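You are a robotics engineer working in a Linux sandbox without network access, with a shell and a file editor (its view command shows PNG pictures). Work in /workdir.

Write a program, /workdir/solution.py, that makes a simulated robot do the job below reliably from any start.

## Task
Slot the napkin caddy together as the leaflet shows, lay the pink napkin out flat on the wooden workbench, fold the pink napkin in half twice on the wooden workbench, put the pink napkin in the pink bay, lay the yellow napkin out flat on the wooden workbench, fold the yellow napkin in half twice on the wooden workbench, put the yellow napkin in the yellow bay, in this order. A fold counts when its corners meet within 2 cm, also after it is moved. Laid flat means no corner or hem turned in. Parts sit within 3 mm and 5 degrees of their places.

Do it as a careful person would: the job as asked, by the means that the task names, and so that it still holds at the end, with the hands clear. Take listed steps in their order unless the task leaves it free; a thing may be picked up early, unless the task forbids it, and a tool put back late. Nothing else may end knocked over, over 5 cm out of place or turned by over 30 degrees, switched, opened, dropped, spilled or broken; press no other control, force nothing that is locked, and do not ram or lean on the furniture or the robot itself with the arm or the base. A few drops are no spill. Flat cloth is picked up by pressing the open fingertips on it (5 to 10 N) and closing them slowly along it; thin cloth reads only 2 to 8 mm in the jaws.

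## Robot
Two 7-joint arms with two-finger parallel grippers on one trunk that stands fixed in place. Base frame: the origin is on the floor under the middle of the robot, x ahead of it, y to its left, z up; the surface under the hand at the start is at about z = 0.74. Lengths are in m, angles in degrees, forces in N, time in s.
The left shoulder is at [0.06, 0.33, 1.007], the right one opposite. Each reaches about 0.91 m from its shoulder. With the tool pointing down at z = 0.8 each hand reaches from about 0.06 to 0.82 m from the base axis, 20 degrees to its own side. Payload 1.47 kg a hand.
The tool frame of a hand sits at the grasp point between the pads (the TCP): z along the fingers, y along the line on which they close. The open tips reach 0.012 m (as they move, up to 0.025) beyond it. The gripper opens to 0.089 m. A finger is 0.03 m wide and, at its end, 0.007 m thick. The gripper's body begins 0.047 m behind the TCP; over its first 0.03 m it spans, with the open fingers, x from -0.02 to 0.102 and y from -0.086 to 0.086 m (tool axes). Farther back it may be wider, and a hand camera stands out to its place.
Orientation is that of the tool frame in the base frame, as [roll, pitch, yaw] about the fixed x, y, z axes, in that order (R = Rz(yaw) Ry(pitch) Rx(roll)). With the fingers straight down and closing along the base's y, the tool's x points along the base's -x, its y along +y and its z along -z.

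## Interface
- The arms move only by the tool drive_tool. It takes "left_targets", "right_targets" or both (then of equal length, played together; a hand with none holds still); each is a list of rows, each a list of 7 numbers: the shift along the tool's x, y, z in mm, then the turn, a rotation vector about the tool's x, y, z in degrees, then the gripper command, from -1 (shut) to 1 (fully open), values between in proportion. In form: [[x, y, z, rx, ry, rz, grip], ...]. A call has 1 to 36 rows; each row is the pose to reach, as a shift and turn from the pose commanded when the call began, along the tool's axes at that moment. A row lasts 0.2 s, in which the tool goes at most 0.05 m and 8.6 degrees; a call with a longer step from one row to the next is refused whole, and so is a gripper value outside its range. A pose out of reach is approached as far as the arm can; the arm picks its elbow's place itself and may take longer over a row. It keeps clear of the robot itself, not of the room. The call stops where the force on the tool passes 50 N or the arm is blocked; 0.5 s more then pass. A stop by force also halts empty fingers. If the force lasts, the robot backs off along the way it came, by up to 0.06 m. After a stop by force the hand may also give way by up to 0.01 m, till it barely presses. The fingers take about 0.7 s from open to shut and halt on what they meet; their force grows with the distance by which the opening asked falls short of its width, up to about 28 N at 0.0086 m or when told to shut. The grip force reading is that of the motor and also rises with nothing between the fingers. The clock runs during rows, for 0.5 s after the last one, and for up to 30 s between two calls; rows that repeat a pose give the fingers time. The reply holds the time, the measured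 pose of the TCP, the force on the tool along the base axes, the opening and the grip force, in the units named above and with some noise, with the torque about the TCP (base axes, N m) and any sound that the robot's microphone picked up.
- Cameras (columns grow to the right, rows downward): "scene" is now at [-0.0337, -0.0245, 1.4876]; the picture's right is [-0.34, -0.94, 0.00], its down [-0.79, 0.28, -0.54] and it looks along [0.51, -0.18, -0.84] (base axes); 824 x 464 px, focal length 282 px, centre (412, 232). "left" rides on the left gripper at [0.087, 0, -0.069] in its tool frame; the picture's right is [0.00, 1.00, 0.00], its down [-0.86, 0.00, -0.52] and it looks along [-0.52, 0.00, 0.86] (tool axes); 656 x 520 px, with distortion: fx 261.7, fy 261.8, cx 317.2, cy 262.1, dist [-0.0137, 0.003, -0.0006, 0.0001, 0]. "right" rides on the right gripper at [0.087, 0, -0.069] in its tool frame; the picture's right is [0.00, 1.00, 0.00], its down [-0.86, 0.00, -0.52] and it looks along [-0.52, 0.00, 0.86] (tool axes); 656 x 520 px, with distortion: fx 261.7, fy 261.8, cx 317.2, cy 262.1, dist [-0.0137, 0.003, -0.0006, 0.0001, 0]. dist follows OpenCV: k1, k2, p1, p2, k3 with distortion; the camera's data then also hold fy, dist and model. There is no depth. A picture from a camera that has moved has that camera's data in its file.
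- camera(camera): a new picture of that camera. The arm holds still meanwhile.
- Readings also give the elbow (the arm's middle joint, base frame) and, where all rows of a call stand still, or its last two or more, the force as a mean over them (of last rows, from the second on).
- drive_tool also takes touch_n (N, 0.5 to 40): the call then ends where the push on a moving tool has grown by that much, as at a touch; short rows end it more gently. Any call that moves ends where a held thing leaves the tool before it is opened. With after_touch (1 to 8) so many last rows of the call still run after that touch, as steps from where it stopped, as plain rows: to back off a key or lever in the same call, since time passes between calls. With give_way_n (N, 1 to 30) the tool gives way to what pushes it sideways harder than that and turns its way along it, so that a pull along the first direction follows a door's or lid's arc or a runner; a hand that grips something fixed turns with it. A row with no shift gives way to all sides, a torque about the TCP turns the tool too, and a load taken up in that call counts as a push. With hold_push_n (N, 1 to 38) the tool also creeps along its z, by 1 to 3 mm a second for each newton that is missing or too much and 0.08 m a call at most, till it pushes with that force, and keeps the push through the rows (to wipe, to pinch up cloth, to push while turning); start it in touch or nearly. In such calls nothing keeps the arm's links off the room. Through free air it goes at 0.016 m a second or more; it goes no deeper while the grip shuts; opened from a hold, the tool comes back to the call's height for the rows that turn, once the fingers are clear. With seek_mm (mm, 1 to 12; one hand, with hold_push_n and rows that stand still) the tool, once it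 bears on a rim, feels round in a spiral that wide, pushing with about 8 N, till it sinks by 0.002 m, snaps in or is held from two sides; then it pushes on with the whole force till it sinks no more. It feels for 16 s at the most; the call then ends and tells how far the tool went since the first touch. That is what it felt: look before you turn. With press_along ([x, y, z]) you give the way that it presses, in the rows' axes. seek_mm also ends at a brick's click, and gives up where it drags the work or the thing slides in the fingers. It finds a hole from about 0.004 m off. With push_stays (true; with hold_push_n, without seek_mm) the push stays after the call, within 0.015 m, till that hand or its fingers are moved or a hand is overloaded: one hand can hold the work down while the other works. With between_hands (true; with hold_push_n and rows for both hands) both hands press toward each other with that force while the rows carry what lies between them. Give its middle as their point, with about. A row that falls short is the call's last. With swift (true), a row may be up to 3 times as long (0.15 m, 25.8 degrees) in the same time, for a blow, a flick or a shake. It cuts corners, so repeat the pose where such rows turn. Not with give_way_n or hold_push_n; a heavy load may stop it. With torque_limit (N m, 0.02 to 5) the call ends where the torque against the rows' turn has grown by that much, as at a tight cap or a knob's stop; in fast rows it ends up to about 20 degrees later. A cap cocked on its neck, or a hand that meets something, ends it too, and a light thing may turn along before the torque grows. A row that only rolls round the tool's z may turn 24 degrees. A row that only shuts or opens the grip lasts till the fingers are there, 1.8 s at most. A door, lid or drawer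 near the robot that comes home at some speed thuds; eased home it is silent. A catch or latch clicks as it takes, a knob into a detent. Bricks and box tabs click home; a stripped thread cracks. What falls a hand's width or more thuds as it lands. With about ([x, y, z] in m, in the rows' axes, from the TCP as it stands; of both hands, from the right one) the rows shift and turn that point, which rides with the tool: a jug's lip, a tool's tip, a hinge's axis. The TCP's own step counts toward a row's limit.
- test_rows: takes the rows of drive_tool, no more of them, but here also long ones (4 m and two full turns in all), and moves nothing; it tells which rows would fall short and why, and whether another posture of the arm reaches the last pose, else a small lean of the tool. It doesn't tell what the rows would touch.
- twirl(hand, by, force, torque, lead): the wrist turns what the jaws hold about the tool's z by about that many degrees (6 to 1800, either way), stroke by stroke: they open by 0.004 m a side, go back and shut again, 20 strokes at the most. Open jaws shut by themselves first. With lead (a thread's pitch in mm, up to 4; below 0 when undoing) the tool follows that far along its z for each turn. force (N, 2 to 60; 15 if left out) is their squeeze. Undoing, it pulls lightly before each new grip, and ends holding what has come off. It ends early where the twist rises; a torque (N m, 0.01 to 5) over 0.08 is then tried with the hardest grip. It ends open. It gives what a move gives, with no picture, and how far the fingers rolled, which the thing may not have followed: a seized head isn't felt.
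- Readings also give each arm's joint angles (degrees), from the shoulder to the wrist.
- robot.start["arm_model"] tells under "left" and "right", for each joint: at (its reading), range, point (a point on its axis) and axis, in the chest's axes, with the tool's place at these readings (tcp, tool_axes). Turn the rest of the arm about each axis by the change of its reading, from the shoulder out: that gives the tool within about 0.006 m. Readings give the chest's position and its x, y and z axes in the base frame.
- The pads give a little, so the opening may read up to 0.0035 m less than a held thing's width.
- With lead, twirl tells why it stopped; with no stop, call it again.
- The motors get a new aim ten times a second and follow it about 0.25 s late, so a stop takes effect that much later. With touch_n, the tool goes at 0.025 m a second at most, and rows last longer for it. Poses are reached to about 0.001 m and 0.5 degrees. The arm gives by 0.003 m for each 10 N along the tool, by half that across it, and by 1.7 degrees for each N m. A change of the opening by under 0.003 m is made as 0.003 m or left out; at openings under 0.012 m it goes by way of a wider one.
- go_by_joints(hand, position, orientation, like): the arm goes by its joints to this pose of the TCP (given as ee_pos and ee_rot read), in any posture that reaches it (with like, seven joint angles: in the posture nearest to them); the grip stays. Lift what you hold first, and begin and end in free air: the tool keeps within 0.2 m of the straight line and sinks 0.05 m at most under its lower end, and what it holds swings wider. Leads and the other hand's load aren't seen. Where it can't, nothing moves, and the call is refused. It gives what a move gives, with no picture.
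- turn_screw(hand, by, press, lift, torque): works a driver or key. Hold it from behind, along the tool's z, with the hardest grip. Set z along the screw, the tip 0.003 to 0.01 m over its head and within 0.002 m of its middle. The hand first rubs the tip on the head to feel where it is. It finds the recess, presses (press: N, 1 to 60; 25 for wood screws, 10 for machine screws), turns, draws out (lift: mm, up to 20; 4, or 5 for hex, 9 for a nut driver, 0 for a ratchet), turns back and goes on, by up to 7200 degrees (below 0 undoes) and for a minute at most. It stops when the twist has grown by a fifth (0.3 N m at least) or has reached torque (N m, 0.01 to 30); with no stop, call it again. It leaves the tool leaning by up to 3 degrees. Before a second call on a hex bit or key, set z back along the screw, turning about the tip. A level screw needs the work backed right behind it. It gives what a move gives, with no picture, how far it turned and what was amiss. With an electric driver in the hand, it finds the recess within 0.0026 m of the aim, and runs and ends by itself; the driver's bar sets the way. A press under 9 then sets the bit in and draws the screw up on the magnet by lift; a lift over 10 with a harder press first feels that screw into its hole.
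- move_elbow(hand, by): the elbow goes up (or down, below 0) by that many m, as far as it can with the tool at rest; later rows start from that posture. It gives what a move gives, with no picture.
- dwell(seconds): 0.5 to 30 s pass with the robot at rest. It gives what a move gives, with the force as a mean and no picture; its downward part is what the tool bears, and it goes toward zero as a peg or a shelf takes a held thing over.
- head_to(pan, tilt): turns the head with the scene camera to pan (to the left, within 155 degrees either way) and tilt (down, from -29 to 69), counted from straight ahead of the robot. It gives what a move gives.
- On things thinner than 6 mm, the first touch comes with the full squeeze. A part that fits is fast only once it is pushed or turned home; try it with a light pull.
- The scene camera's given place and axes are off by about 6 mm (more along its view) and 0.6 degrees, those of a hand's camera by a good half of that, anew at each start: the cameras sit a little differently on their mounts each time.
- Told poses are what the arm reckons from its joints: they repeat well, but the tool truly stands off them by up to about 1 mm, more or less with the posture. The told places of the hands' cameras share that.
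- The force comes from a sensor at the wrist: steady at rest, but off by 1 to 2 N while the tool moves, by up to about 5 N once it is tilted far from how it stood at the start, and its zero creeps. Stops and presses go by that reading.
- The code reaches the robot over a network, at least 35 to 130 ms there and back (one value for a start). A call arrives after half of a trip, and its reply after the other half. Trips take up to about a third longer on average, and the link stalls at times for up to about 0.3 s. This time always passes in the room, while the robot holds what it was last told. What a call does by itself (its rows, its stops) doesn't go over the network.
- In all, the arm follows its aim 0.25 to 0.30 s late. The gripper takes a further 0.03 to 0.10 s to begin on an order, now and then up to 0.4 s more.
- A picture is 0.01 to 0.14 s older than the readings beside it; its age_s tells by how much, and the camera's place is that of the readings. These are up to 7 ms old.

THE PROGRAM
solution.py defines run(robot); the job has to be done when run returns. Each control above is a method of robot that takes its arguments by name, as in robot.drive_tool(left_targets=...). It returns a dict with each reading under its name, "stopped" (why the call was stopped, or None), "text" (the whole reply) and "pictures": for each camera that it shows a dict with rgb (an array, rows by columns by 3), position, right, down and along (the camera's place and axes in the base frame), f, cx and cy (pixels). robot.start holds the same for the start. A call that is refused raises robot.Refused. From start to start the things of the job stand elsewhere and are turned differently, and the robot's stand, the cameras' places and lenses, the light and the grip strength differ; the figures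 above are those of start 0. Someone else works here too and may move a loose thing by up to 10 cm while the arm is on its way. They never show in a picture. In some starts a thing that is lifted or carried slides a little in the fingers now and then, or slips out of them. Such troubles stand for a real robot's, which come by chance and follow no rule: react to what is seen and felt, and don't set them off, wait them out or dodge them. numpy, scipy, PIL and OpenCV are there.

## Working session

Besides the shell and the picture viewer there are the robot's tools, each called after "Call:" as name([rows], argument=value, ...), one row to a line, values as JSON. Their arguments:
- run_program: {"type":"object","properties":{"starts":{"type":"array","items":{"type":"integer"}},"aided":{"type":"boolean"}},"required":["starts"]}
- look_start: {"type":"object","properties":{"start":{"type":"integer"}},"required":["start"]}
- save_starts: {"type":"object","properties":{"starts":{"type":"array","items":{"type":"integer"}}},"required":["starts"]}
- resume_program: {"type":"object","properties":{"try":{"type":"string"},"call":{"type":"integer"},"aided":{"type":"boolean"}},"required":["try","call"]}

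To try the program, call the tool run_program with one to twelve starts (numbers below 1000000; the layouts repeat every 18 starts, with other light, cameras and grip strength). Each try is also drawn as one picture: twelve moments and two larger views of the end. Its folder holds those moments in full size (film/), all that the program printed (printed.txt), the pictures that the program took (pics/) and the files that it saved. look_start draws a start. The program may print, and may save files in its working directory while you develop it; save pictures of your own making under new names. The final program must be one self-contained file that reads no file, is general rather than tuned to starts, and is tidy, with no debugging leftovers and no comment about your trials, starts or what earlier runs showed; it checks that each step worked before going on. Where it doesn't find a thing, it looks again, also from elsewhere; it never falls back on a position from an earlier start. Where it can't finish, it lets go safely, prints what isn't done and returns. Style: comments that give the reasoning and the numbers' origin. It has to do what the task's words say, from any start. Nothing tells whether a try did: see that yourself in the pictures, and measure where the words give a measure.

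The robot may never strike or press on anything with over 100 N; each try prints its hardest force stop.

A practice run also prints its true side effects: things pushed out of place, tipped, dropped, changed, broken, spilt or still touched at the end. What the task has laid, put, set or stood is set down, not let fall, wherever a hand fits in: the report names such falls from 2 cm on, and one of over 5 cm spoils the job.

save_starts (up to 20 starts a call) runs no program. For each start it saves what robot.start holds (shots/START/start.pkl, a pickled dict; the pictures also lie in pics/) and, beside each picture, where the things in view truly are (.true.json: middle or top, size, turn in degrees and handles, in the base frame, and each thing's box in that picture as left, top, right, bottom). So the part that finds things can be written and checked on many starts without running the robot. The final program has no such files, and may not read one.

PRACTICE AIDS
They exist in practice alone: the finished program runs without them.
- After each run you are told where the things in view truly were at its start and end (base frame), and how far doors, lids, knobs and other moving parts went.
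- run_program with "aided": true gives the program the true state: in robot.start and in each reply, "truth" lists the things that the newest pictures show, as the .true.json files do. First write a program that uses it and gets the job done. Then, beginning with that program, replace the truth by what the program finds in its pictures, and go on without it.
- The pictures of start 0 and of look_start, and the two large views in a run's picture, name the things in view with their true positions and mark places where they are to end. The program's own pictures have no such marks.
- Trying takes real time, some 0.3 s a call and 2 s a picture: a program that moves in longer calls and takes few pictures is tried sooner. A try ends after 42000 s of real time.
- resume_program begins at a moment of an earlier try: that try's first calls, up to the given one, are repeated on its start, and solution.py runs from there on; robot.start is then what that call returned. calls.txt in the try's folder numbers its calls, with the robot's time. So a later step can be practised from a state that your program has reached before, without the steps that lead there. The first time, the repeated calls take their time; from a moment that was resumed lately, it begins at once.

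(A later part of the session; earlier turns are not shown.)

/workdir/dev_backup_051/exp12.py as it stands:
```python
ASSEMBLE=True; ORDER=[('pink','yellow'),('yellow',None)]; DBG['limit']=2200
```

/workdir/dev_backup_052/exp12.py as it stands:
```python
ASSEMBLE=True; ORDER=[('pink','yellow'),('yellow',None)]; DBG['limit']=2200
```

```bash
cd /workdir; cat dev/p8_fold.py dev/p9_run.py
```

```text
HALF = NAPKIN / 2
# The way of a hem that is folded over: angle about the fold, share of the full radius, share of the hand's
# turn. It keeps inside the circle, since a taut flap would drag the lower half along.
ARC = ((10, 1, 0.05), (30, 0.97, 0.15), (55, 0.93, 0.3), (90, 0.85, 0.55), (120, 0.85, 0.8), (145, 0.9, 1), (160, 0.93, 1))
FACE_TILT = 70              # fingers this far from upright take an overhang by its faces
LAYER_EDGE = 0.025          # see corner_shade
HELD_AT = 0.058             # from its corners, while the right hand carries a folded napkin
EDGE_GAP = 0.004            # between the lower fingertip and the bench's edge


def fold_path(axis, radius, out, yaw, rolls, miss, drop):
    """Takes fingertips from one side of a fold's axis to the other. They end above the mirror place, shifted by miss."""
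    path = [tip_pose(axis + radius * k * np.cos(np.radians(angle)) * out + miss * angle / 180, CLOTH_Z + radius * k * np.sin(np.radians(angle)),
                     yaw, 0, rolls[0] + share * (rolls[1] - rolls[0])) for angle, k, share in ARC]
    return path + [tip_pose(axis - radius * out + miss, CLOTH_Z + drop, yaw, 0, rolls[1])]


def undotted(top):
    """The logarithm of a top view's brightness, with the dots wiped out."""
    light = ndimage.gaussian_filter(np.log(top.rgb.sum(2) + 1.0), 0.5)
    return ndimage.grey_opening(light, footprint=cv2.getStructuringElement(cv2.MORPH_ELLIPSE, (7, 7)))


def corner_shade(outline, folded, toward):
    """The steepest change of brightness, per mm, from 11 to 42 mm inside the corner that lies toward a direction.
    Smooth cloth stays under 2 %; the edge of a layer that falls short or is turned up makes 3 to 6 %."""
    slope = ndimage.gaussian_gradient_magnitude(undotted(outline.top), 1.2) * (ndimage.distance_transform_edt(outline.mask) > 5)
    axes = np.array([folded.ahead, folded.left])
    depths = np.mgrid[11:42, 11:42].reshape(2, -1).T / 1000
    return np.sort(outline.top.sample(slope, folded.middle + (folded.size / 2 - depths) * np.sign(axes @ toward) @ axes))[-25]


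def first_fold(worker, colour, space, square, fussy):
    """Folds the far half toward the robot. The jaws close on the hem's lip from both sides without pressing on
    the bench, and carrying it over bends the lip back straight; a pinch would leave a crease that props
    the corners apart. Returns the strip's Rectangle."""
    ahead, left, crease = square.ahead, square.left, HALF - LIP
    # Cloth shears easily, so a napkin often lies as a slight rhombus. Steering the hem makes up for half of
    # that; more would twist it, since the fold line turns along.
    aside = np.clip(0.25 * square.tips[:, 1] @ [-1, -1, 1, 1] - 0.0008, -0.004, 0.004)
    axes = abreast(square.middle + 0.001 * ahead, 0.80, NAPKIN - 0.04, CAMERAS_OUTWARD, square.yaw)
    worker.travel({h: pose(q[:2] + (crease + 0.003) * ahead, *q[2:6], PINCH_GAP) for h, q in axes.items()})
    low = BENCH + 0.0025 + tip_reach(PINCH_GAP)
    worker.move({h: [pose(z=low + 0.0035), pose(z=low), pose()] for h in HANDS}, step=0.02)
    worker.move({h: [pose(q[:2] + crease * ahead, gap=0)] for h, q in axes.items()})
    log('LIP', [worker.opening(h) for h in HANDS], 'aside', aside)
    if not holding(worker, HANDS) or abs(worker.opening("left") - worker.opening("right")) > 0.00025:     # one holds two layers
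        let_go(worker, HANDS)
        raise Spoilt("the hem of the " + colour + " napkin could not be gripped")
    worker.move({h: fold_path(q[:2], crease, ahead, q[3], (0, 0), 0.002 * ahead + aside * left, 0.01) for h, q in axes.items()}, step=0.02)
    let_go(worker, HANDS)
    worker.last_seen[colour] = square.middle - HALF / 2 * ahead
    outline = see_napkin(worker, colour, space, 0.3)
    strip = Rectangle(outline, square.yaw)
    # Corners that miss each other by 12 mm make the strip 6 mm too wide at that end.
    even = strip.fits([HALF, NAPKIN], 0.012, 0.01, 0.012) and np.abs(strip.end_spans(0) - 0.1265).max() < 0.0065
    log('NOTE shade1', [round(1000 * corner_shade(outline, strip, side * left - ahead)) for side in (1, -1)], even)
    if not even or (fussy and max(corner_shade(outline, strip, side * left - ahead) for side in (1, -1)) > LAYER_EDGE):
        raise Spoilt("the first fold of the " + colour + " napkin is uneven")
    return strip


def overhang(worker, colour, space, folded, turn, over):
    """Turns a folded napkin and slides it till it stands out over the bench's left edge. Returns the place
    just off that edge which is on the napkin's middle line, and the napkin's Rectangle."""
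    size = folded.size[::-1] if turn else folded.size
    point, out = np.array([0, space.left]), np.array([0, 1.0])
    x = max(space.near + 0.11, 0.33)            # the arm folds no closer
    for attempt in range(5):
        by = heading(out) - 90 + turn - folded.yaw
        goal = crossing(point + (over - size[1] / 2) * out, direction(heading(out) - 90), np.array([x, 0]), np.array([0, 1]))
        if attempt and abs(by) < 2 and abs((goal - folded.middle) @ out) < 0.003:
            return folded.middle + (EDGE_GAP - (folded.middle - point) @ out) * folded.left, folded
        # The tips stand along a strip; on a square they end up along the edge, well inside it.
        yaw = wound("left", goal, folded.yaw + by / 2 + 90 * (size[1] < 0.2 and not turn), 180) - by / 2
        slide(worker, "left", pose(folded.middle, 0, yaw, 0, 0, FULL_GAP), goal, by)
        worker.last_seen[colour], turn = goal, 0
        outline = see_napkin(worker, colour, space, 0.3)
        folded = Rectangle(outline, heading(out) - 90)
        if not folded.fits(size, [0.01, 0.025], 0.01, 0.018):
            break
        # What stands out droops and looks short, so the other end tells where the napkin lies.
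        folded.middle, folded.size[1] = folded.middle + (size[1] - folded.size[1]) / 2 * folded.left, size[1]
        point, out = bench_edge(outline.top, np.array([0, 1])) or (point, out)
        space.left = point[1]
        log('EDGE', point, out, 'over', (folded.middle - point) @ out + size[1] / 2)
    raise Spoilt("the folded " + colour + " napkin could not be slid to the bench's edge")


def face_grip(worker, place, out, sweep):
    """The left hand takes all layers of an overhang: the lower finger comes in 30 mm low, rises till it bears
    the cloth, and stays there while the upper one shuts. It ends the rise with a sweep outward, since a corner
    that hangs straight down would else be folded under. Returns the hand's yaw and whether it shut."""
    yaw = wound("left", place, heading(out) + 90)
    across = np.array([*(-np.cos(np.radians(FACE_TILT)) * out), np.sin(np.radians(FACE_TILT))])

    def lower_tip(back, below, gap):
        middle = np.array([*(place + back * out), BENCH + 0.001 - below]) + gap / 2 * across
        return tip_pose(middle, middle[2], yaw, 0, -FACE_TILT, gap, tip_reach(gap))

    outside = lower_tip(0.05, 0.03, 0.06)
    worker.park("right")
    worker.travel({"left": pose(outside, 0.9, *outside[3:])})
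    worker.go("left", outside, lower_tip(0.02, 0.03, 0.06), step=0.03)
    rise = lower_tip(0, 0.03, 0.06), lower_tip(0, 0.014, 0.06), lower_tip(sweep, 0, 0.06)
    if worker.go("left", *rise, step=0.005, touch_n=8):
        return yaw, False
    worker.go("left", *(lower_tip(sweep, 0, gap) for gap in (0.045, 0.03, 0.014, 0, 0)))
    log('FACE', worker.opening('left'))
    return yaw, True


def take_overhang(worker, colour, space, folded, turn, over, aside, sweep, layers):
    """Slides a folded napkin over the edge and grips it there, so far beside its middle toward the robot.
    Returns the place at the edge, the hand's yaw and the napkin's Rectangle."""
    for attempt in range(3):
        place, folded = overhang(worker, colour, space, folded, turn * (attempt == 0), over + 0.003 * attempt)
        place = place - aside * folded.ahead
        yaw, shut = face_grip(worker, place, folded.left, sweep)
        if shut and holding(worker, ["left"], layers):
            return place, yaw, folded
        doubled = shut and worker.opening("left") >= layers[1]          # a corner is folded under, and would stay so
        if shut:
            worker.go("left", *(pose(z=worker.aim["left"][2] + gap / 2, gap=gap) for gap in (0.014, 0.03)))
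        worker.shift("left", [*(0.05 * folded.left), 0], step=0.02)
        worker.go("left", pose(z=0.9))
        if doubled:
            break
    raise Spoilt("the " + colour + " napkin could not be gripped at the bench's edge")


def second_fold(worker, colour, space, strip, fussy):
    """Folds the strip's left half onto its right half. A pinch from above would miss the lower layer,
    so the end is taken by its faces at the bench's edge. Returns the square's Rectangle."""
    place, yaw, strip = take_overhang(worker, colour, space, strip, 0, 0.022, 0, 0, TWO_LAYERS)
    ahead, out, end_roll = strip.ahead, strip.left, 40
    *arc, end = fold_path(strip.middle, (place - strip.middle) @ out, out, yaw, (-FACE_TILT, end_roll), 0.007 * out, 0.014)
    worker.go("left", *arc, step=0.02, turn=6)
    worker.go("left", end, step=0.01)
    # The lower finger keeps its height while the jaws open, then slips out from under the hem.
    rise = np.sin(np.radians(end_roll)) / 2
    worker.go("left", *(pose(end[:2] - back * out, end[2] + gap * rise + up, gap=gap)
                        for gap, back, up in ((0.014, 0, 0), (0.03, 0, 0), (0.03, 0.02, 0.005), (0.03, 0.04, 0.085))), step=0.01)
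    worker.last_seen[colour] = strip.middle - HALF / 2 * out
    outline = see_napkin(worker, colour, space, 0.3)
    square = Rectangle(outline, strip.yaw)
    # Layers that miss each other widen the square, or notch its corner.
    even = square.fits(HALF, 0.012, 0.007, 0.012) and max(square.end_spans(axis).max() for axis in (0, 1)) < HALF + 0.0075
    log('NOTE shade', round(1000 * corner_shade(outline, square, -ahead - out)), even)
    if not even or (fussy and corner_shade(outline, square, -ahead - out) > LAYER_EDGE):
        raise Spoilt("the second fold of the " + colour + " napkin is uneven")
    return square


def hand_over(worker, depth):
    """Passes the napkin from the left hand to the right one, which alone reaches the bays. It hangs as a
    diamond with its corners on top; each hand comes in square to one of the two upper sides."""
    corner = np.array([0.42, max(0.05, worker.caddy.xy[1] + 0.25), 1.0])
    down_left, down_right = unit([0, 1, -1]), unit([0, -1, -1])

    def hold(hand, left, right, gap):
        tips = corner + left * down_left + right * down_right
        return tip_pose(tips, tips[2], CAMERAS_OUTWARD[hand], -45, 0, gap)

    peek(worker, 'lifted', 'left')
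    worker.go("left", hold("left", 0.02, depth, 0), step=0.03)
    if not holding(worker, ["left"]):
        return False
    worker.travel({"right": hold("right", -0.05, HELD_AT, 0.07)})
    worker.go("right", hold("right", 0.018, HELD_AT, 0.07), step=0.02)
    peek(worker, 'around', 'right')
    worker.still({"right": [0, 0]})
    peek(worker, 'shut', 'right')
    log('OVER', [worker.opening(h) for h in HANDS])
    # Fewer than four layers within 18 mm of the edge mean that the corners do not meet.
    passed = worker.opening("right") > FOUR_LAYERS[0]
    giver, way = ("left", down_right) if passed else ("right", down_left)
    worker.still({giver: [0.04]})
    worker.shift(giver, -0.06 * way)
    peek(worker, 'lgone', 'right')
    if passed:
        worker.go("right", tip_pose(corner[:2] + [0, -0.11], 0.98, CAMERAS_OUTWARD["right"]), step=0.025)
    worker.park(giver)
    peek(worker, 'upright', 'right')
    return passed and holding(worker, ["right"])


def bay_of(caddy, colour):
    """A bay's middle, and the way from the divider to it."""
    away = caddy.axes[:2, 0] * (1 if colour == "yellow" else -1)
    return caddy.xy + BAY_X * away, away


def bay_path(caddy, colour):
    """The way of drawing a hanging napkin in over one side of its bay that strains the wrist least, or None.
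    The camera stays off the divider, and the fingers point back at the napkin, as they did when they took it."""
    middle, away = bay_of(caddy, colour)
    middle = middle - (HALF / 2 - HELD_AT) * away
    options = []
    for side, winding in itertools.product((90, -90), (0, -360)):
        yaw = heading(-away) + winding
        ahead = direction(yaw + side)
        path = [tip_pose(middle + along * ahead, z, yaw, 0, lean_toward(-ahead, yaw, tilt)) for along, z, tilt in (
            (-0.16, 0.98, 0), (-0.16, 0.9, 0), (-0.12, 0.86, 0), (-0.07, 0.82, 8), (-0.01, 0.79, 16), (0.038, 0.768, 16))]
        if all(reach_left("right", q) > 0.005 and room_left("right", q) > 0.005 for q in path):
            strain = max(150, *(abs(q[3] - wrist_middle("right", q)) for q in path))
            options.append((strain + 100 * (side > 0), len(options), path))
    return min(options)[2] if options else None


def lay_in_bay(worker, colour):
    """Looks at the caddy on the way, then lays down what the right hand holds.
    Returns the direction in which it drew the napkin, or None if it could not."""
    path = bay_path(worker.caddy, colour)
    if path:
        worker.go("right", tip_pose((worker.caddy.xy + path[0][:2]) / 2, 0.99, path[0][3]), pose(), pose(), step=0.025)
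        worker.caddy = base_in(worker.view("right"), worker.caddy) or worker.caddy
        peek(worker, 'turned', 'right')
        path = bay_path(worker.caddy, colour)
        log('BAY', worker.caddy.origin, worker.caddy.yaw, path and path[-1])
    if not path or not holding(worker, ["right"]):
        return None
    worker.go("right", *path, step=0.025)
    peek(worker, 'laid', 'right')
    worker.go("right", pose(gap=0.014), pose(gap=0.028), pose(z=0.88), step=0.02)
    peek(worker, 'up', 'right')
    return unit(path[-1][:2] - path[0][:2])


def dotted(top):
    """Where a top view shows the napkins' dots, which are small spots at least 8 % paler than the cloth round
    them, and the hem beyond the last dots, which is much brighter than the bay's floor."""
    pale = ndimage.gaussian_filter(paleness(top.rgb), 1)
    labels, _ = ndimage.label(ndimage.white_tophat(pale, size=7) > 0.08)
    sizes = np.bincount(labels.ravel())
    near = ndimage.distance_transform_edt(~((sizes > 4) & (sizes < 60))[labels]) < 8
    dots, light = ndimage.distance_transform_edt(near) > 7, undotted(top)
    return dots | ndimage.binary_dilation(dots, iterations=5) & (light > np.median(light[dots]) - 0.27) if dots.any() else dots


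def napkin_in_bay(worker, colour, height):
    """The outline of what lies in a bay, or None. Only the dots tell it from the floor."""
    middle, _ = bay_of(worker.caddy, colour)
    view = worker.look("right", middle, height, wound("right", middle, worker.caddy.yaw + 90, 180))
    state(colour, 'INBAY')
    return napkin_outline(view, colour, middle, 0.13, BASE_Z + 0.007, dotted, least=0.002)


def put_in_bay(worker, colour, space, square, fussy):
    """Takes the folded napkin by all four layers close to its corners, so that they stay together, and lays
    it in its bay. If it does not lie there as a square with its corners together, it is taken out again."""
    depth, sweep = 0.015, 0.005
    place, yaw, square = take_overhang(worker, colour, space, square, -90, EDGE_GAP + sweep + depth, HALF / 2 - 0.02, sweep, FOUR_LAYERS)
    peek(worker, 'face', 'left')
    # Bending the gripped corner up past its yield creases all layers alike; in the bay they then point down together.
    worker.go("left", *(tip_pose(place - back * square.left, z, yaw, 0, roll) for back, z, roll in (
        (0, 0.752, -60), (0.006, 0.749, -20), (0.008, 0.748, 5), (0.03, 0.8, 0), (0.08, 0.88, 0))), step=0.022)
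    drawn = lay_in_bay(worker, colour) if hand_over(worker, depth) else None
    if drawn is not None:
        middle, away = bay_of(worker.caddy, colour)
        for height in (0.3, 0.24):
            outline = napkin_in_bay(worker, colour, height)
            square = outline and Rectangle(outline, worker.caddy.yaw)
            if square and np.linalg.norm(square.middle - middle) < 0.025 and square.fits(HALF, 0.014, 0.016, 0.016):
                log('NOTE shade bay', round(1000 * corner_shade(outline, square, drawn - away)))
                if not fussy or corner_shade(outline, square, drawn - away) < LAYER_EDGE:
                    return
        if outline:
            yaw = wound("right", middle, heading(-away))
            across = direction(yaw + 90)
            pinch(worker, {"right": (middle + (np.clip((outline.middle - middle) @ across, -0.02, 0.02) + 0.02) * across, across, yaw)}, 0.04, BASE_Z + 0.006)
    set_down(worker, colour, space)
    raise Spoilt("the " + colour + " napkin did not get into its bay folded")


def set_down(worker, colour, space):
    """Whatever cloth a hand still holds is laid on the bare bench; it may hang 0.27 below the fingertips."""
    for hand in HANDS:
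        if worker.gap[hand] == 0 and holding(worker, [hand]):
            place = space.middle - [0, 0.07 * (hand == "right")]
            worker.park(other(hand))
            worker.go(hand, pose(z=1.1), pose(place - [0.04, 0], 1.08, CAMERAS_OUTWARD[hand], 0, 0), pose(place + [0.04, 0], 0.785), step=0.03)
            worker.last_seen[colour] = place
            let_go(worker, [hand])


def stow_napkin(worker, colour, later):
    """One napkin's three steps. After a step that went wrong it is laid out anew."""
    dice = np.random.default_rng(0)
    space = survey(worker)
    if later:
        clear_space(worker, colour, later, space)
    for attempt in range(15):
        try:
            square = lay_flat(worker, colour, later, space, attempt > 0, dice)
            state(colour, 'FLAT')
            fussy = attempt < 5         # the test by shade is dropped in the end, in case a shadow keeps failing it
            strip = first_fold(worker, colour, space, square, fussy)
            state(colour, 'FOLD1')
            square = second_fold(worker, colour, space, strip, fussy)
            state(colour, 'FOLD2')
            put_in_bay(worker, colour, space, square, fussy)
            return
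        except Spoilt as trouble:
            log('SPOILT', trouble)
            reason = str(trouble)
    raise Failed(reason)


def run(robot):
    worker = Worker(robot)
    jobs = [("slot the caddy together", assemble, ()),
            ("lay out, fold and put away the pink napkin", stow_napkin, ("pink", "yellow")),
            ("lay out, fold and put away the yellow napkin", stow_napkin, ("yellow", None))]
    for done, (_, job, arguments) in enumerate(jobs):
        try:
            job(worker, *arguments)
        except (Failed, robot.Refused) as trouble:      # each step puts down what it holds before it gives up
            log('FAILED', trouble)
            print("Not done: %s (%s)." % ("; ".join(name for name, _, _ in jobs[done:]), trouble))
            break
    worker.park(*HANDS)
```

```bash
cd /workdir; for d in runs/063* runs/064*; do echo $d $(ls $d | wc -l); done; ls runs/062_start1 | grep -v '^v'; head -20 runs/062_start1/calls.txt; ls runs | wc -l; du -sh runs; cat dev/build.sh dev/ed.py dev/lib.py; cat dev/mock.py; nproc; free -g
```

```text
runs/063_start168 0
runs/063_start169 0
runs/063_start170 0
runs/063_start171 0
runs/063_start172 0
runs/063_start173 0
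runs/063_start174 0
runs/063_start175 0
runs/063_start176 0
runs/063_start177 0
runs/063_start178 0
runs/063_start179 0
runs/064_start180 0
runs/064_start181 0
runs/064_start182 0
runs/064_start183 0
runs/064_start184 0
runs/064_start185 0
runs/064_start186 0
runs/064_start187 0
runs/064_start188 0
runs/064_start189 0
runs/064_start190 0
runs/064_start191 0
calls.txt
film.png
log.txt
printed.txt
solution.py
1 2.3 s go_by_joints
2 5.6 s go_by_joints
3 6.9 s drive_tool
4 7.0 s camera
5 9.9 s go_by_joints
6 11.2 s drive_tool
7 11.3 s camera
8 13.6 s go_by_joints
9 15.6 s drive_tool
10 18.4 s go_by_joints
11 19.7 s drive_tool
12 19.8 s camera
13 21.9 s go_by_joints
14 23.1 s drive_tool
15 23.2 s camera
16 25.2 s go_by_joints
17 27.7 s drive_tool
18 27.8 s camera
19 29.9 s drive_tool
20 32.2 s go_by_joints
212
3.9G	runs
#!/bin/sh
# build.sh files... : concatenates dev parts into solution.py
cd /workdir/dev && cat "$@" > ../solution.py && python3 -m py_compile ../solution.py && rm -rf ../__pycache__
def sub(path, old, new):
    s=open(path).read(); assert s.count(old)==1,(path,old,s.count(old)); open(path,'w').write(s.replace(old,new))
def between(path, a, b, new):
    s=open(path).read(); i=s.index(a); j=s.index(b,i) if b else len(s); open(path,'w').write(s[:i]+new+s[j:])
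P1,P2,P3,P4,P5,P6,P7,P8,P9=['/workdir/dev/'+n+'.py' for n in ('p1_core','p2_camera','p3_hands','p4_shapes','p5_assembly','p6_outline','p7_flatten','p8_fold','p9_run')]
__name__='x'; exec(open('/workdir/dev/t1.py').read()); log=lambda *a:None; state=peek=log
import os
for p in ('p5_assembly','p6_outline','p7_flatten','p8_fold'):
    if os.path.exists(f'/workdir/dev/{p}.py'): exec(open(f'/workdir/dev/{p}.py').read())
class W: pass
def mounts(run):
    l=[x for x in open(run+'/log.txt') if ' CAL ' in x][-1]; a=re.findall(r'array\(\[([^\]]*)\]',l)
    return {h:np.array([float(v) for v in x.split(',')]) for h,x in zip(HANDS,a)}
def cview(run,n,m=None):
    d=load(f'{run}/v{n:03d}.png'); m=m or mounts(run); d['view']=View(d['pic'],d['name'],m.get(d['name'],np.zeros(6))); return d
LEFT=[.308,.408,.558,.558,.408,.408,.408,.458,.458,.458,.458,.408,.258,.508,.458,.408,.458,.458]
X0=[.25,.25,.25,.3,.25,.25,.25,.25,.2,.2,.2,.2,.2,.25,.3,.25,.2,.2]
exec(open('/workdir/dev/lib.py').read())
if os.path.exists('/workdir/dev/p9_run.py'): exec(open('/workdir/dev/p9_run.py').read())
LOGS=[]; log=lambda *a:LOGS.append(a)
class Refused(Exception): pass
class Mock:
    Refused=Refused
    def __init__(s):
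        s.q={'left':pose((0.3,0.4),1.0,180,0,0,0.089),'right':pose((0.3,-0.4),1.0,-180,0,0,0.089)}; s.tag=''; s.start=s.read(); s.worst={}
    def read(s):
        r={'stopped':None}
        for h,q in s.q.items():
            w=q[3]-wrist_middle(h,q)
            r.update({h+'_ee_pos':q[:3].tolist(),h+'_ee_rot':Rotation.from_matrix(tool_axes(q)).as_euler('xyz',degrees=True).tolist(),h+'_opening':max(q[6],0.0016 if s.tag=='f1' else 0.003),h+'_contact_force':[0,0,0],h+'_joint angles':[0]*6+[w if h=='left' else -w]})
        return r
    def note(s,h,q):
        for k,v in (('reach',reach_left(h,q)),('room',room_left(h,q)),('wrist',168-abs(q[3]-wrist_middle(h,q)))):
            if v<s.worst.get((s.tag,h,k),(0,))[0]: s.worst[s.tag,h,k]=(round(v,3),q.round(3))
    def drive_tool(s,**k):
        for h in HANDS:
            rows=k.get(h+'_targets')
            if rows is None: continue
            assert 1<=len(rows)<=36
            q0=s.q[h].copy(); A=tool_axes(q0); P,Rp=q0[:3],A; q=q0
            for r in rows:
                p=q0[:3]+A@np.array(r[:3])/1000; R=A@Rotation.from_rotvec(r[3:6],degrees=True).as_matrix()
                assert np.linalg.norm(p-P)<=0.0501 and np.degrees(Rotation.from_matrix(Rp.T@R).magnitude())<=8.6,(r,s.tag)
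                P,Rp=p,R; y,pi,ro=Rotation.from_matrix(R@FINGERS_DOWN).as_euler('ZYX',degrees=True)
                q=pose(p,p[2],q[3]+wrap(y-q[3]),pi,-ro,(r[6]+1)/2*FULL_GAP); s.note(h,q)
            s.q[h]=q
        return s.read()
    def go_by_joints(s,hand,position,orientation,like):
        y,pi,ro=Rotation.from_matrix(Rotation.from_euler('xyz',orientation,degrees=True).as_matrix()@FINGERS_DOWN).as_euler('ZYX',degrees=True)
        near=wrist_middle(hand,position)+(like[6] if hand=='left' else -like[6])
        s.q[hand]=pose(position,position[2],near+wrap(y-near),pi,-ro,s.q[hand][6]); s.note(hand,s.q[hand]); return s.read()
    def dwell(s,seconds): return s.read()
class Rc:
    def __init__(s,m,size,yaw=0): s.middle=np.array(m,float); s.size=np.array(size,float); s.yaw=yaw; s.ahead=direction(yaw); s.left=direction(yaw+90); s.top=None; s.tips=np.array([[1,1],[1,-1],[-1,1],[-1,-1]])*s.size/2
    def fits(s,*a): return True
    def end_spans(s,a): return np.array([0.127]*2)
if __name__=='x':
  import json
  RealRect=Rectangle
  for n in range(18):
    T=json.load(open(glob.glob(f'shots/{n}/**/*scene*.true.json',recursive=True)[0])); T=T if isinstance(T,list) else T.get('things',T); c=[t for t in T if t['name']=='napkin caddy'][0]
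    r=Mock(); w=Worker(r); w.view=lambda cam:type("V",(),{"frame":w.tool("left")}); napkin_in=lambda *a:None; cyaw=[v for k,v in c.items() if 'turn' in k or 'yaw' in k][0]+90; w.caddy=Frame.level(c['centre'][:2],BASE_Z,cyaw)
    sp=Space(X0[n],X0[n]+0.3,w.caddy.xy[1]+0.37,LEFT[n],cKDTree([[9,9]])); size=[[HALF,NAPKIN]]
    def see_napkin(worker,colour,space,height=0.4):
        xy=worker.last_seen[colour]; worker.look('left',xy,height,wound('left',xy,180)); return Rc(xy,size[0])
    napkin_in_bay=lambda w,c,h:Rc(bay_of(w.caddy,c)[0],[HALF]*2); Rectangle=lambda o,y:o; bench_edge=lambda *a:None; base_in=lambda *a:None; corner_shade=lambda *a:0; crimp=lambda c:30
    for col in ('pink','yellow'):
        w.last_seen[col]=sp.middle; sq=Rc(sp.middle,[NAPKIN]*2); size[0]=[HALF,NAPKIN]
        r.tag='iron'; n0=len(LOGS); [iron(w,st+o*(HALF*1.41 if abs(o[0]*o[1])>0.1 else HALF),o) for st,o in strokes(sq,False)]; ok=[l[1][0] for l in LOGS[n0:] if l[0]=='IRON']
        r.tag='f1'; w.last_seen[col]=sp.middle-[0.064,0]; st=first_fold(w,col,sp,sq,True)
        r.tag='f2'; sq=second_fold(w,col,sp,st,True); size[0]=[HALF,HALF]; sq.size=np.array([HALF,HALF])
        r.tag='bay'+col; put_in_bay(w,col,sp,sq,True); r.tag="lip"; lip_heights(w,col,sp,Rc(sp.middle,[NAPKIN]*2))
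    print(n,round(cyaw),''.join(ok),[l[1].round(2) for l in LOGS if l[0]=='NOIRON'],{k:v[0] for k,v in r.worst.items()}); LOGS.clear()
2
               total        used        free      shared  buff/cache   available
Mem:               3           0           3           0           0           3
Swap:              0           0           0
```

```bash
cd /workdir; ls dev_backup_064 | tr '\n' ' '; echo; for d in runs/058_* ; do echo $d $(tail -1 $d/log.txt | cut -c1-24) $(grep -m1 ' 1000\.\| 100[0-9]\.[0-9] c' $d/log.txt | cut -c1-24); done; ls runs/058_start156 | grep -v '^v'; cat dev/exp12.py; cat dev/k1.py; python3 dev/k1.py 'runs/058*' | tail -40
```

```text
runs/058_start156 [ 7537 2167.2 c1213] [ 3484 1002.3 c588] {
runs/058_start157 [ 5185 1344.2 c750] [ 3703 1001.4 c560] {
runs/058_start158 [ 6282 1652.3 c909] [ 3422 1001.7 c563]
runs/058_start159 [ 4917 1338.7 c761] [ 3530 1002.1 c574]
runs/058_start160 [ 9333 2206.1 c1196] [ 4497 1000.1 c549] {
runs/058_start161 [ 422 209.0 c120]
runs/058_start162 [10745 2773.9 c1535] [ 3600 1000.1 c583]
runs/058_start163 [ 456 232.9 c129]
runs/058_start164 [ 1123 481.9 c307]
runs/058_start165 [ 7929 2020.3 c1103] [ 3258 1001.1 c573] {
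runs/058_start166 [ 433 224.7 c120]
runs/058_start167 [ 8619 2342.7 c1253] [ 3301 1000.2 c556]
calls.txt
film.png
log.txt
printed.txt
solution.py
DBG['limit']=2300
def crimp(colour):
    r=(5,30)[(DBG['salt']+(colour=='pink'))%2]; log('NOTE crimp',r); return r
import re,glob,sys,ast
import numpy as np
for f in sorted(sum((glob.glob(a+'/log.txt') for a in sys.argv[1:]),[])):
    order=None; out=''
    for l in open(f):
        m=re.search(r'STATE (FLAT|FOLD1|FOLD2|LOW2|INBAY) .*(\[\[.*\]\])',l)
        if not m: continue
        c=np.array(ast.literal_eval(m[2]))
        if m[1]=='FLAT':
            far=np.argsort(-c[:,0]); o=sorted(far[:2],key=lambda i:-c[i,1])+sorted(far[2:],key=lambda i:-c[i,1]); order=[o[3],o[1],o[0],o[2]]
            if out: print(out)
            out=f[5:8]+' '+f[14:17]
            continue
        c=c[order]*1000; d=(c-c[0]).round().astype(int)
        sp=max(np.linalg.norm(a-b) for a in c for b in c); s2=max(np.linalg.norm((a-b)[:2]) for a in c for b in c)
        if m[1]=='FOLD1': out+=' F1 BD%s AC%s'%(d[1].tolist(),(d[2]-d[3]).tolist())
        elif m[1]!='LOW2': out+=' |%s z%d %s %.0f/%.0f'%(m[1][0:2],c[0,2]-741,' '.join(','.join(map(str,x)) for x in d[1:]),sp,s2)
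    if out: print(out.replace(', ',','))
058 156 F1 BD[-1, -4, 1] AC[-2, -1, 5] |FO z3 -1,-3,3 6,3,2 8,8,12 17/14 |IN z11 6,-4,-2 1,3,-3 7,4,-3 9/9
058 156
058 156 F1 BD[-1,-4,0] AC[-2,-2,0] |FO z0 -1,-4,0 2,-1,6 2,-2,7 8/4 |IN z20 -10,16,-8 -9,15,-12 -13,11,-12 21/19
058 157 F1 BD[1, -4, 1] AC[1, 1, 1] |FO z0 1,-4,1 10,-8,4 8,-6,5 13/13 |IN z20 2,-5,-7 -7,-10,-12 6,-1,-11 17/16
058 157 F1 BD[-2,-2,2] AC[-6,1,0] |FO z0 0,0,2 4,-2,8 13,1,15 20/13 |IN z19 0,3,-5 3,5,-11 6,3,-11 13/7
058 158 F1 BD[0, -5, 2] AC[-2, -1, 0] |FO z5 0,-5,2 4,-1,5 4,-1,6 7/6 |IN z16 2,-7,-6 -3,-3,-8 6,1,-8 10/10
058 158 F1 BD[1,3,-1] AC[-6,3,3] |FO z5 1,5,-1 3,6,1 10,12,7 17/16 |IN z11 -1,0,-1 -1,1,-3 3,-8,-3 10/10
058 159 F1 BD[-5, -3, 2] AC[-2, -2, 0] |FO z3 -5,-1,2 5,-3,1 5,-3,2 10/10 |IN z12 3,-2,-1 -5,-5,-4 6,0,-4 12/12
058 159 F1 BD[-1,1,1] AC[-12,-8,9] |FO z3 -2,1,1 7,5,12 20,2,12 25/22 |IN z17 -1,0,-1 -2,-5,-9 7,-3,-9 12/9
058 160
058 160 F1 BD[0, -2, 2] AC[-2, -4, -1] |FO z2 0,-3,3 3,4,2 5,4,3 9/9 |IN z12 5,-3,-3 3,3,-2 7,3,-3 8/8
058 160 F1 BD[3,-1,2] AC[1,-4,1] |FO z6 2,-1,0 4,9,5 5,7,10 13/10 |IN z14 1,0,-1 2,-5,-5 -2,-5,-6 8/6
058 162 F1 BD[2, -5, 8] AC[-3, -3, 0] |FO z0 2,-4,5 6,0,5 7,-2,5 9/7 |IN z16 -3,-6,-4 -9,-4,-4 -9,-5,-5 11/10
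058 162 F1 BD[-24, 15, 5] AC[-20, 6, 12]
058 162
058 162 F1 BD[1,-3,0] AC[-4,0,1] |FO z0 1,-4,0 2,-2,4 5,2,7 10/7 |IN z16 2,0,-1 1,0,-8 0,-5,-8 9/5
058 165 F1 BD[-1, 4, 7] AC[-1, -3, 2]
058 165 F1 BD[3, 5, 0] AC[1, 2, 5] |FO z4 2,5,0 4,5,3 2,15,12 19/15 |IN z14 -1,3,-1 6,4,-4 6,10,-7 14/12
058 165 F1 BD[-1,0,3] AC[-1,0,1] |FO z1 -1,1,3 6,-1,7 10,4,17 20/11 |IN z16 -2,2,-3 4,3,-8 6,2,-8 10/8
058 167 F1 BD[-2, -2, 1] AC[-2, 0, 0] |FO z3 -2,-2,1 5,4,8 5,6,9 13/11
058 167 F1 BD[-2, -5, 4] AC[-6, -2, -1] |FO z0 -2,-4,4 1,-2,6 6,0,6 9/9 |IN z27 17,-4,-14 14,-2,-19 15,1,-19 24/17
058 167 F1 BD[0,-2,1] AC[-1,-1,2] |FO z2 0,-2,1 6,1,2 8,1,7 11/9 |IN z14 0,2,-2 7,2,-2 2,1,-6 8/7
```

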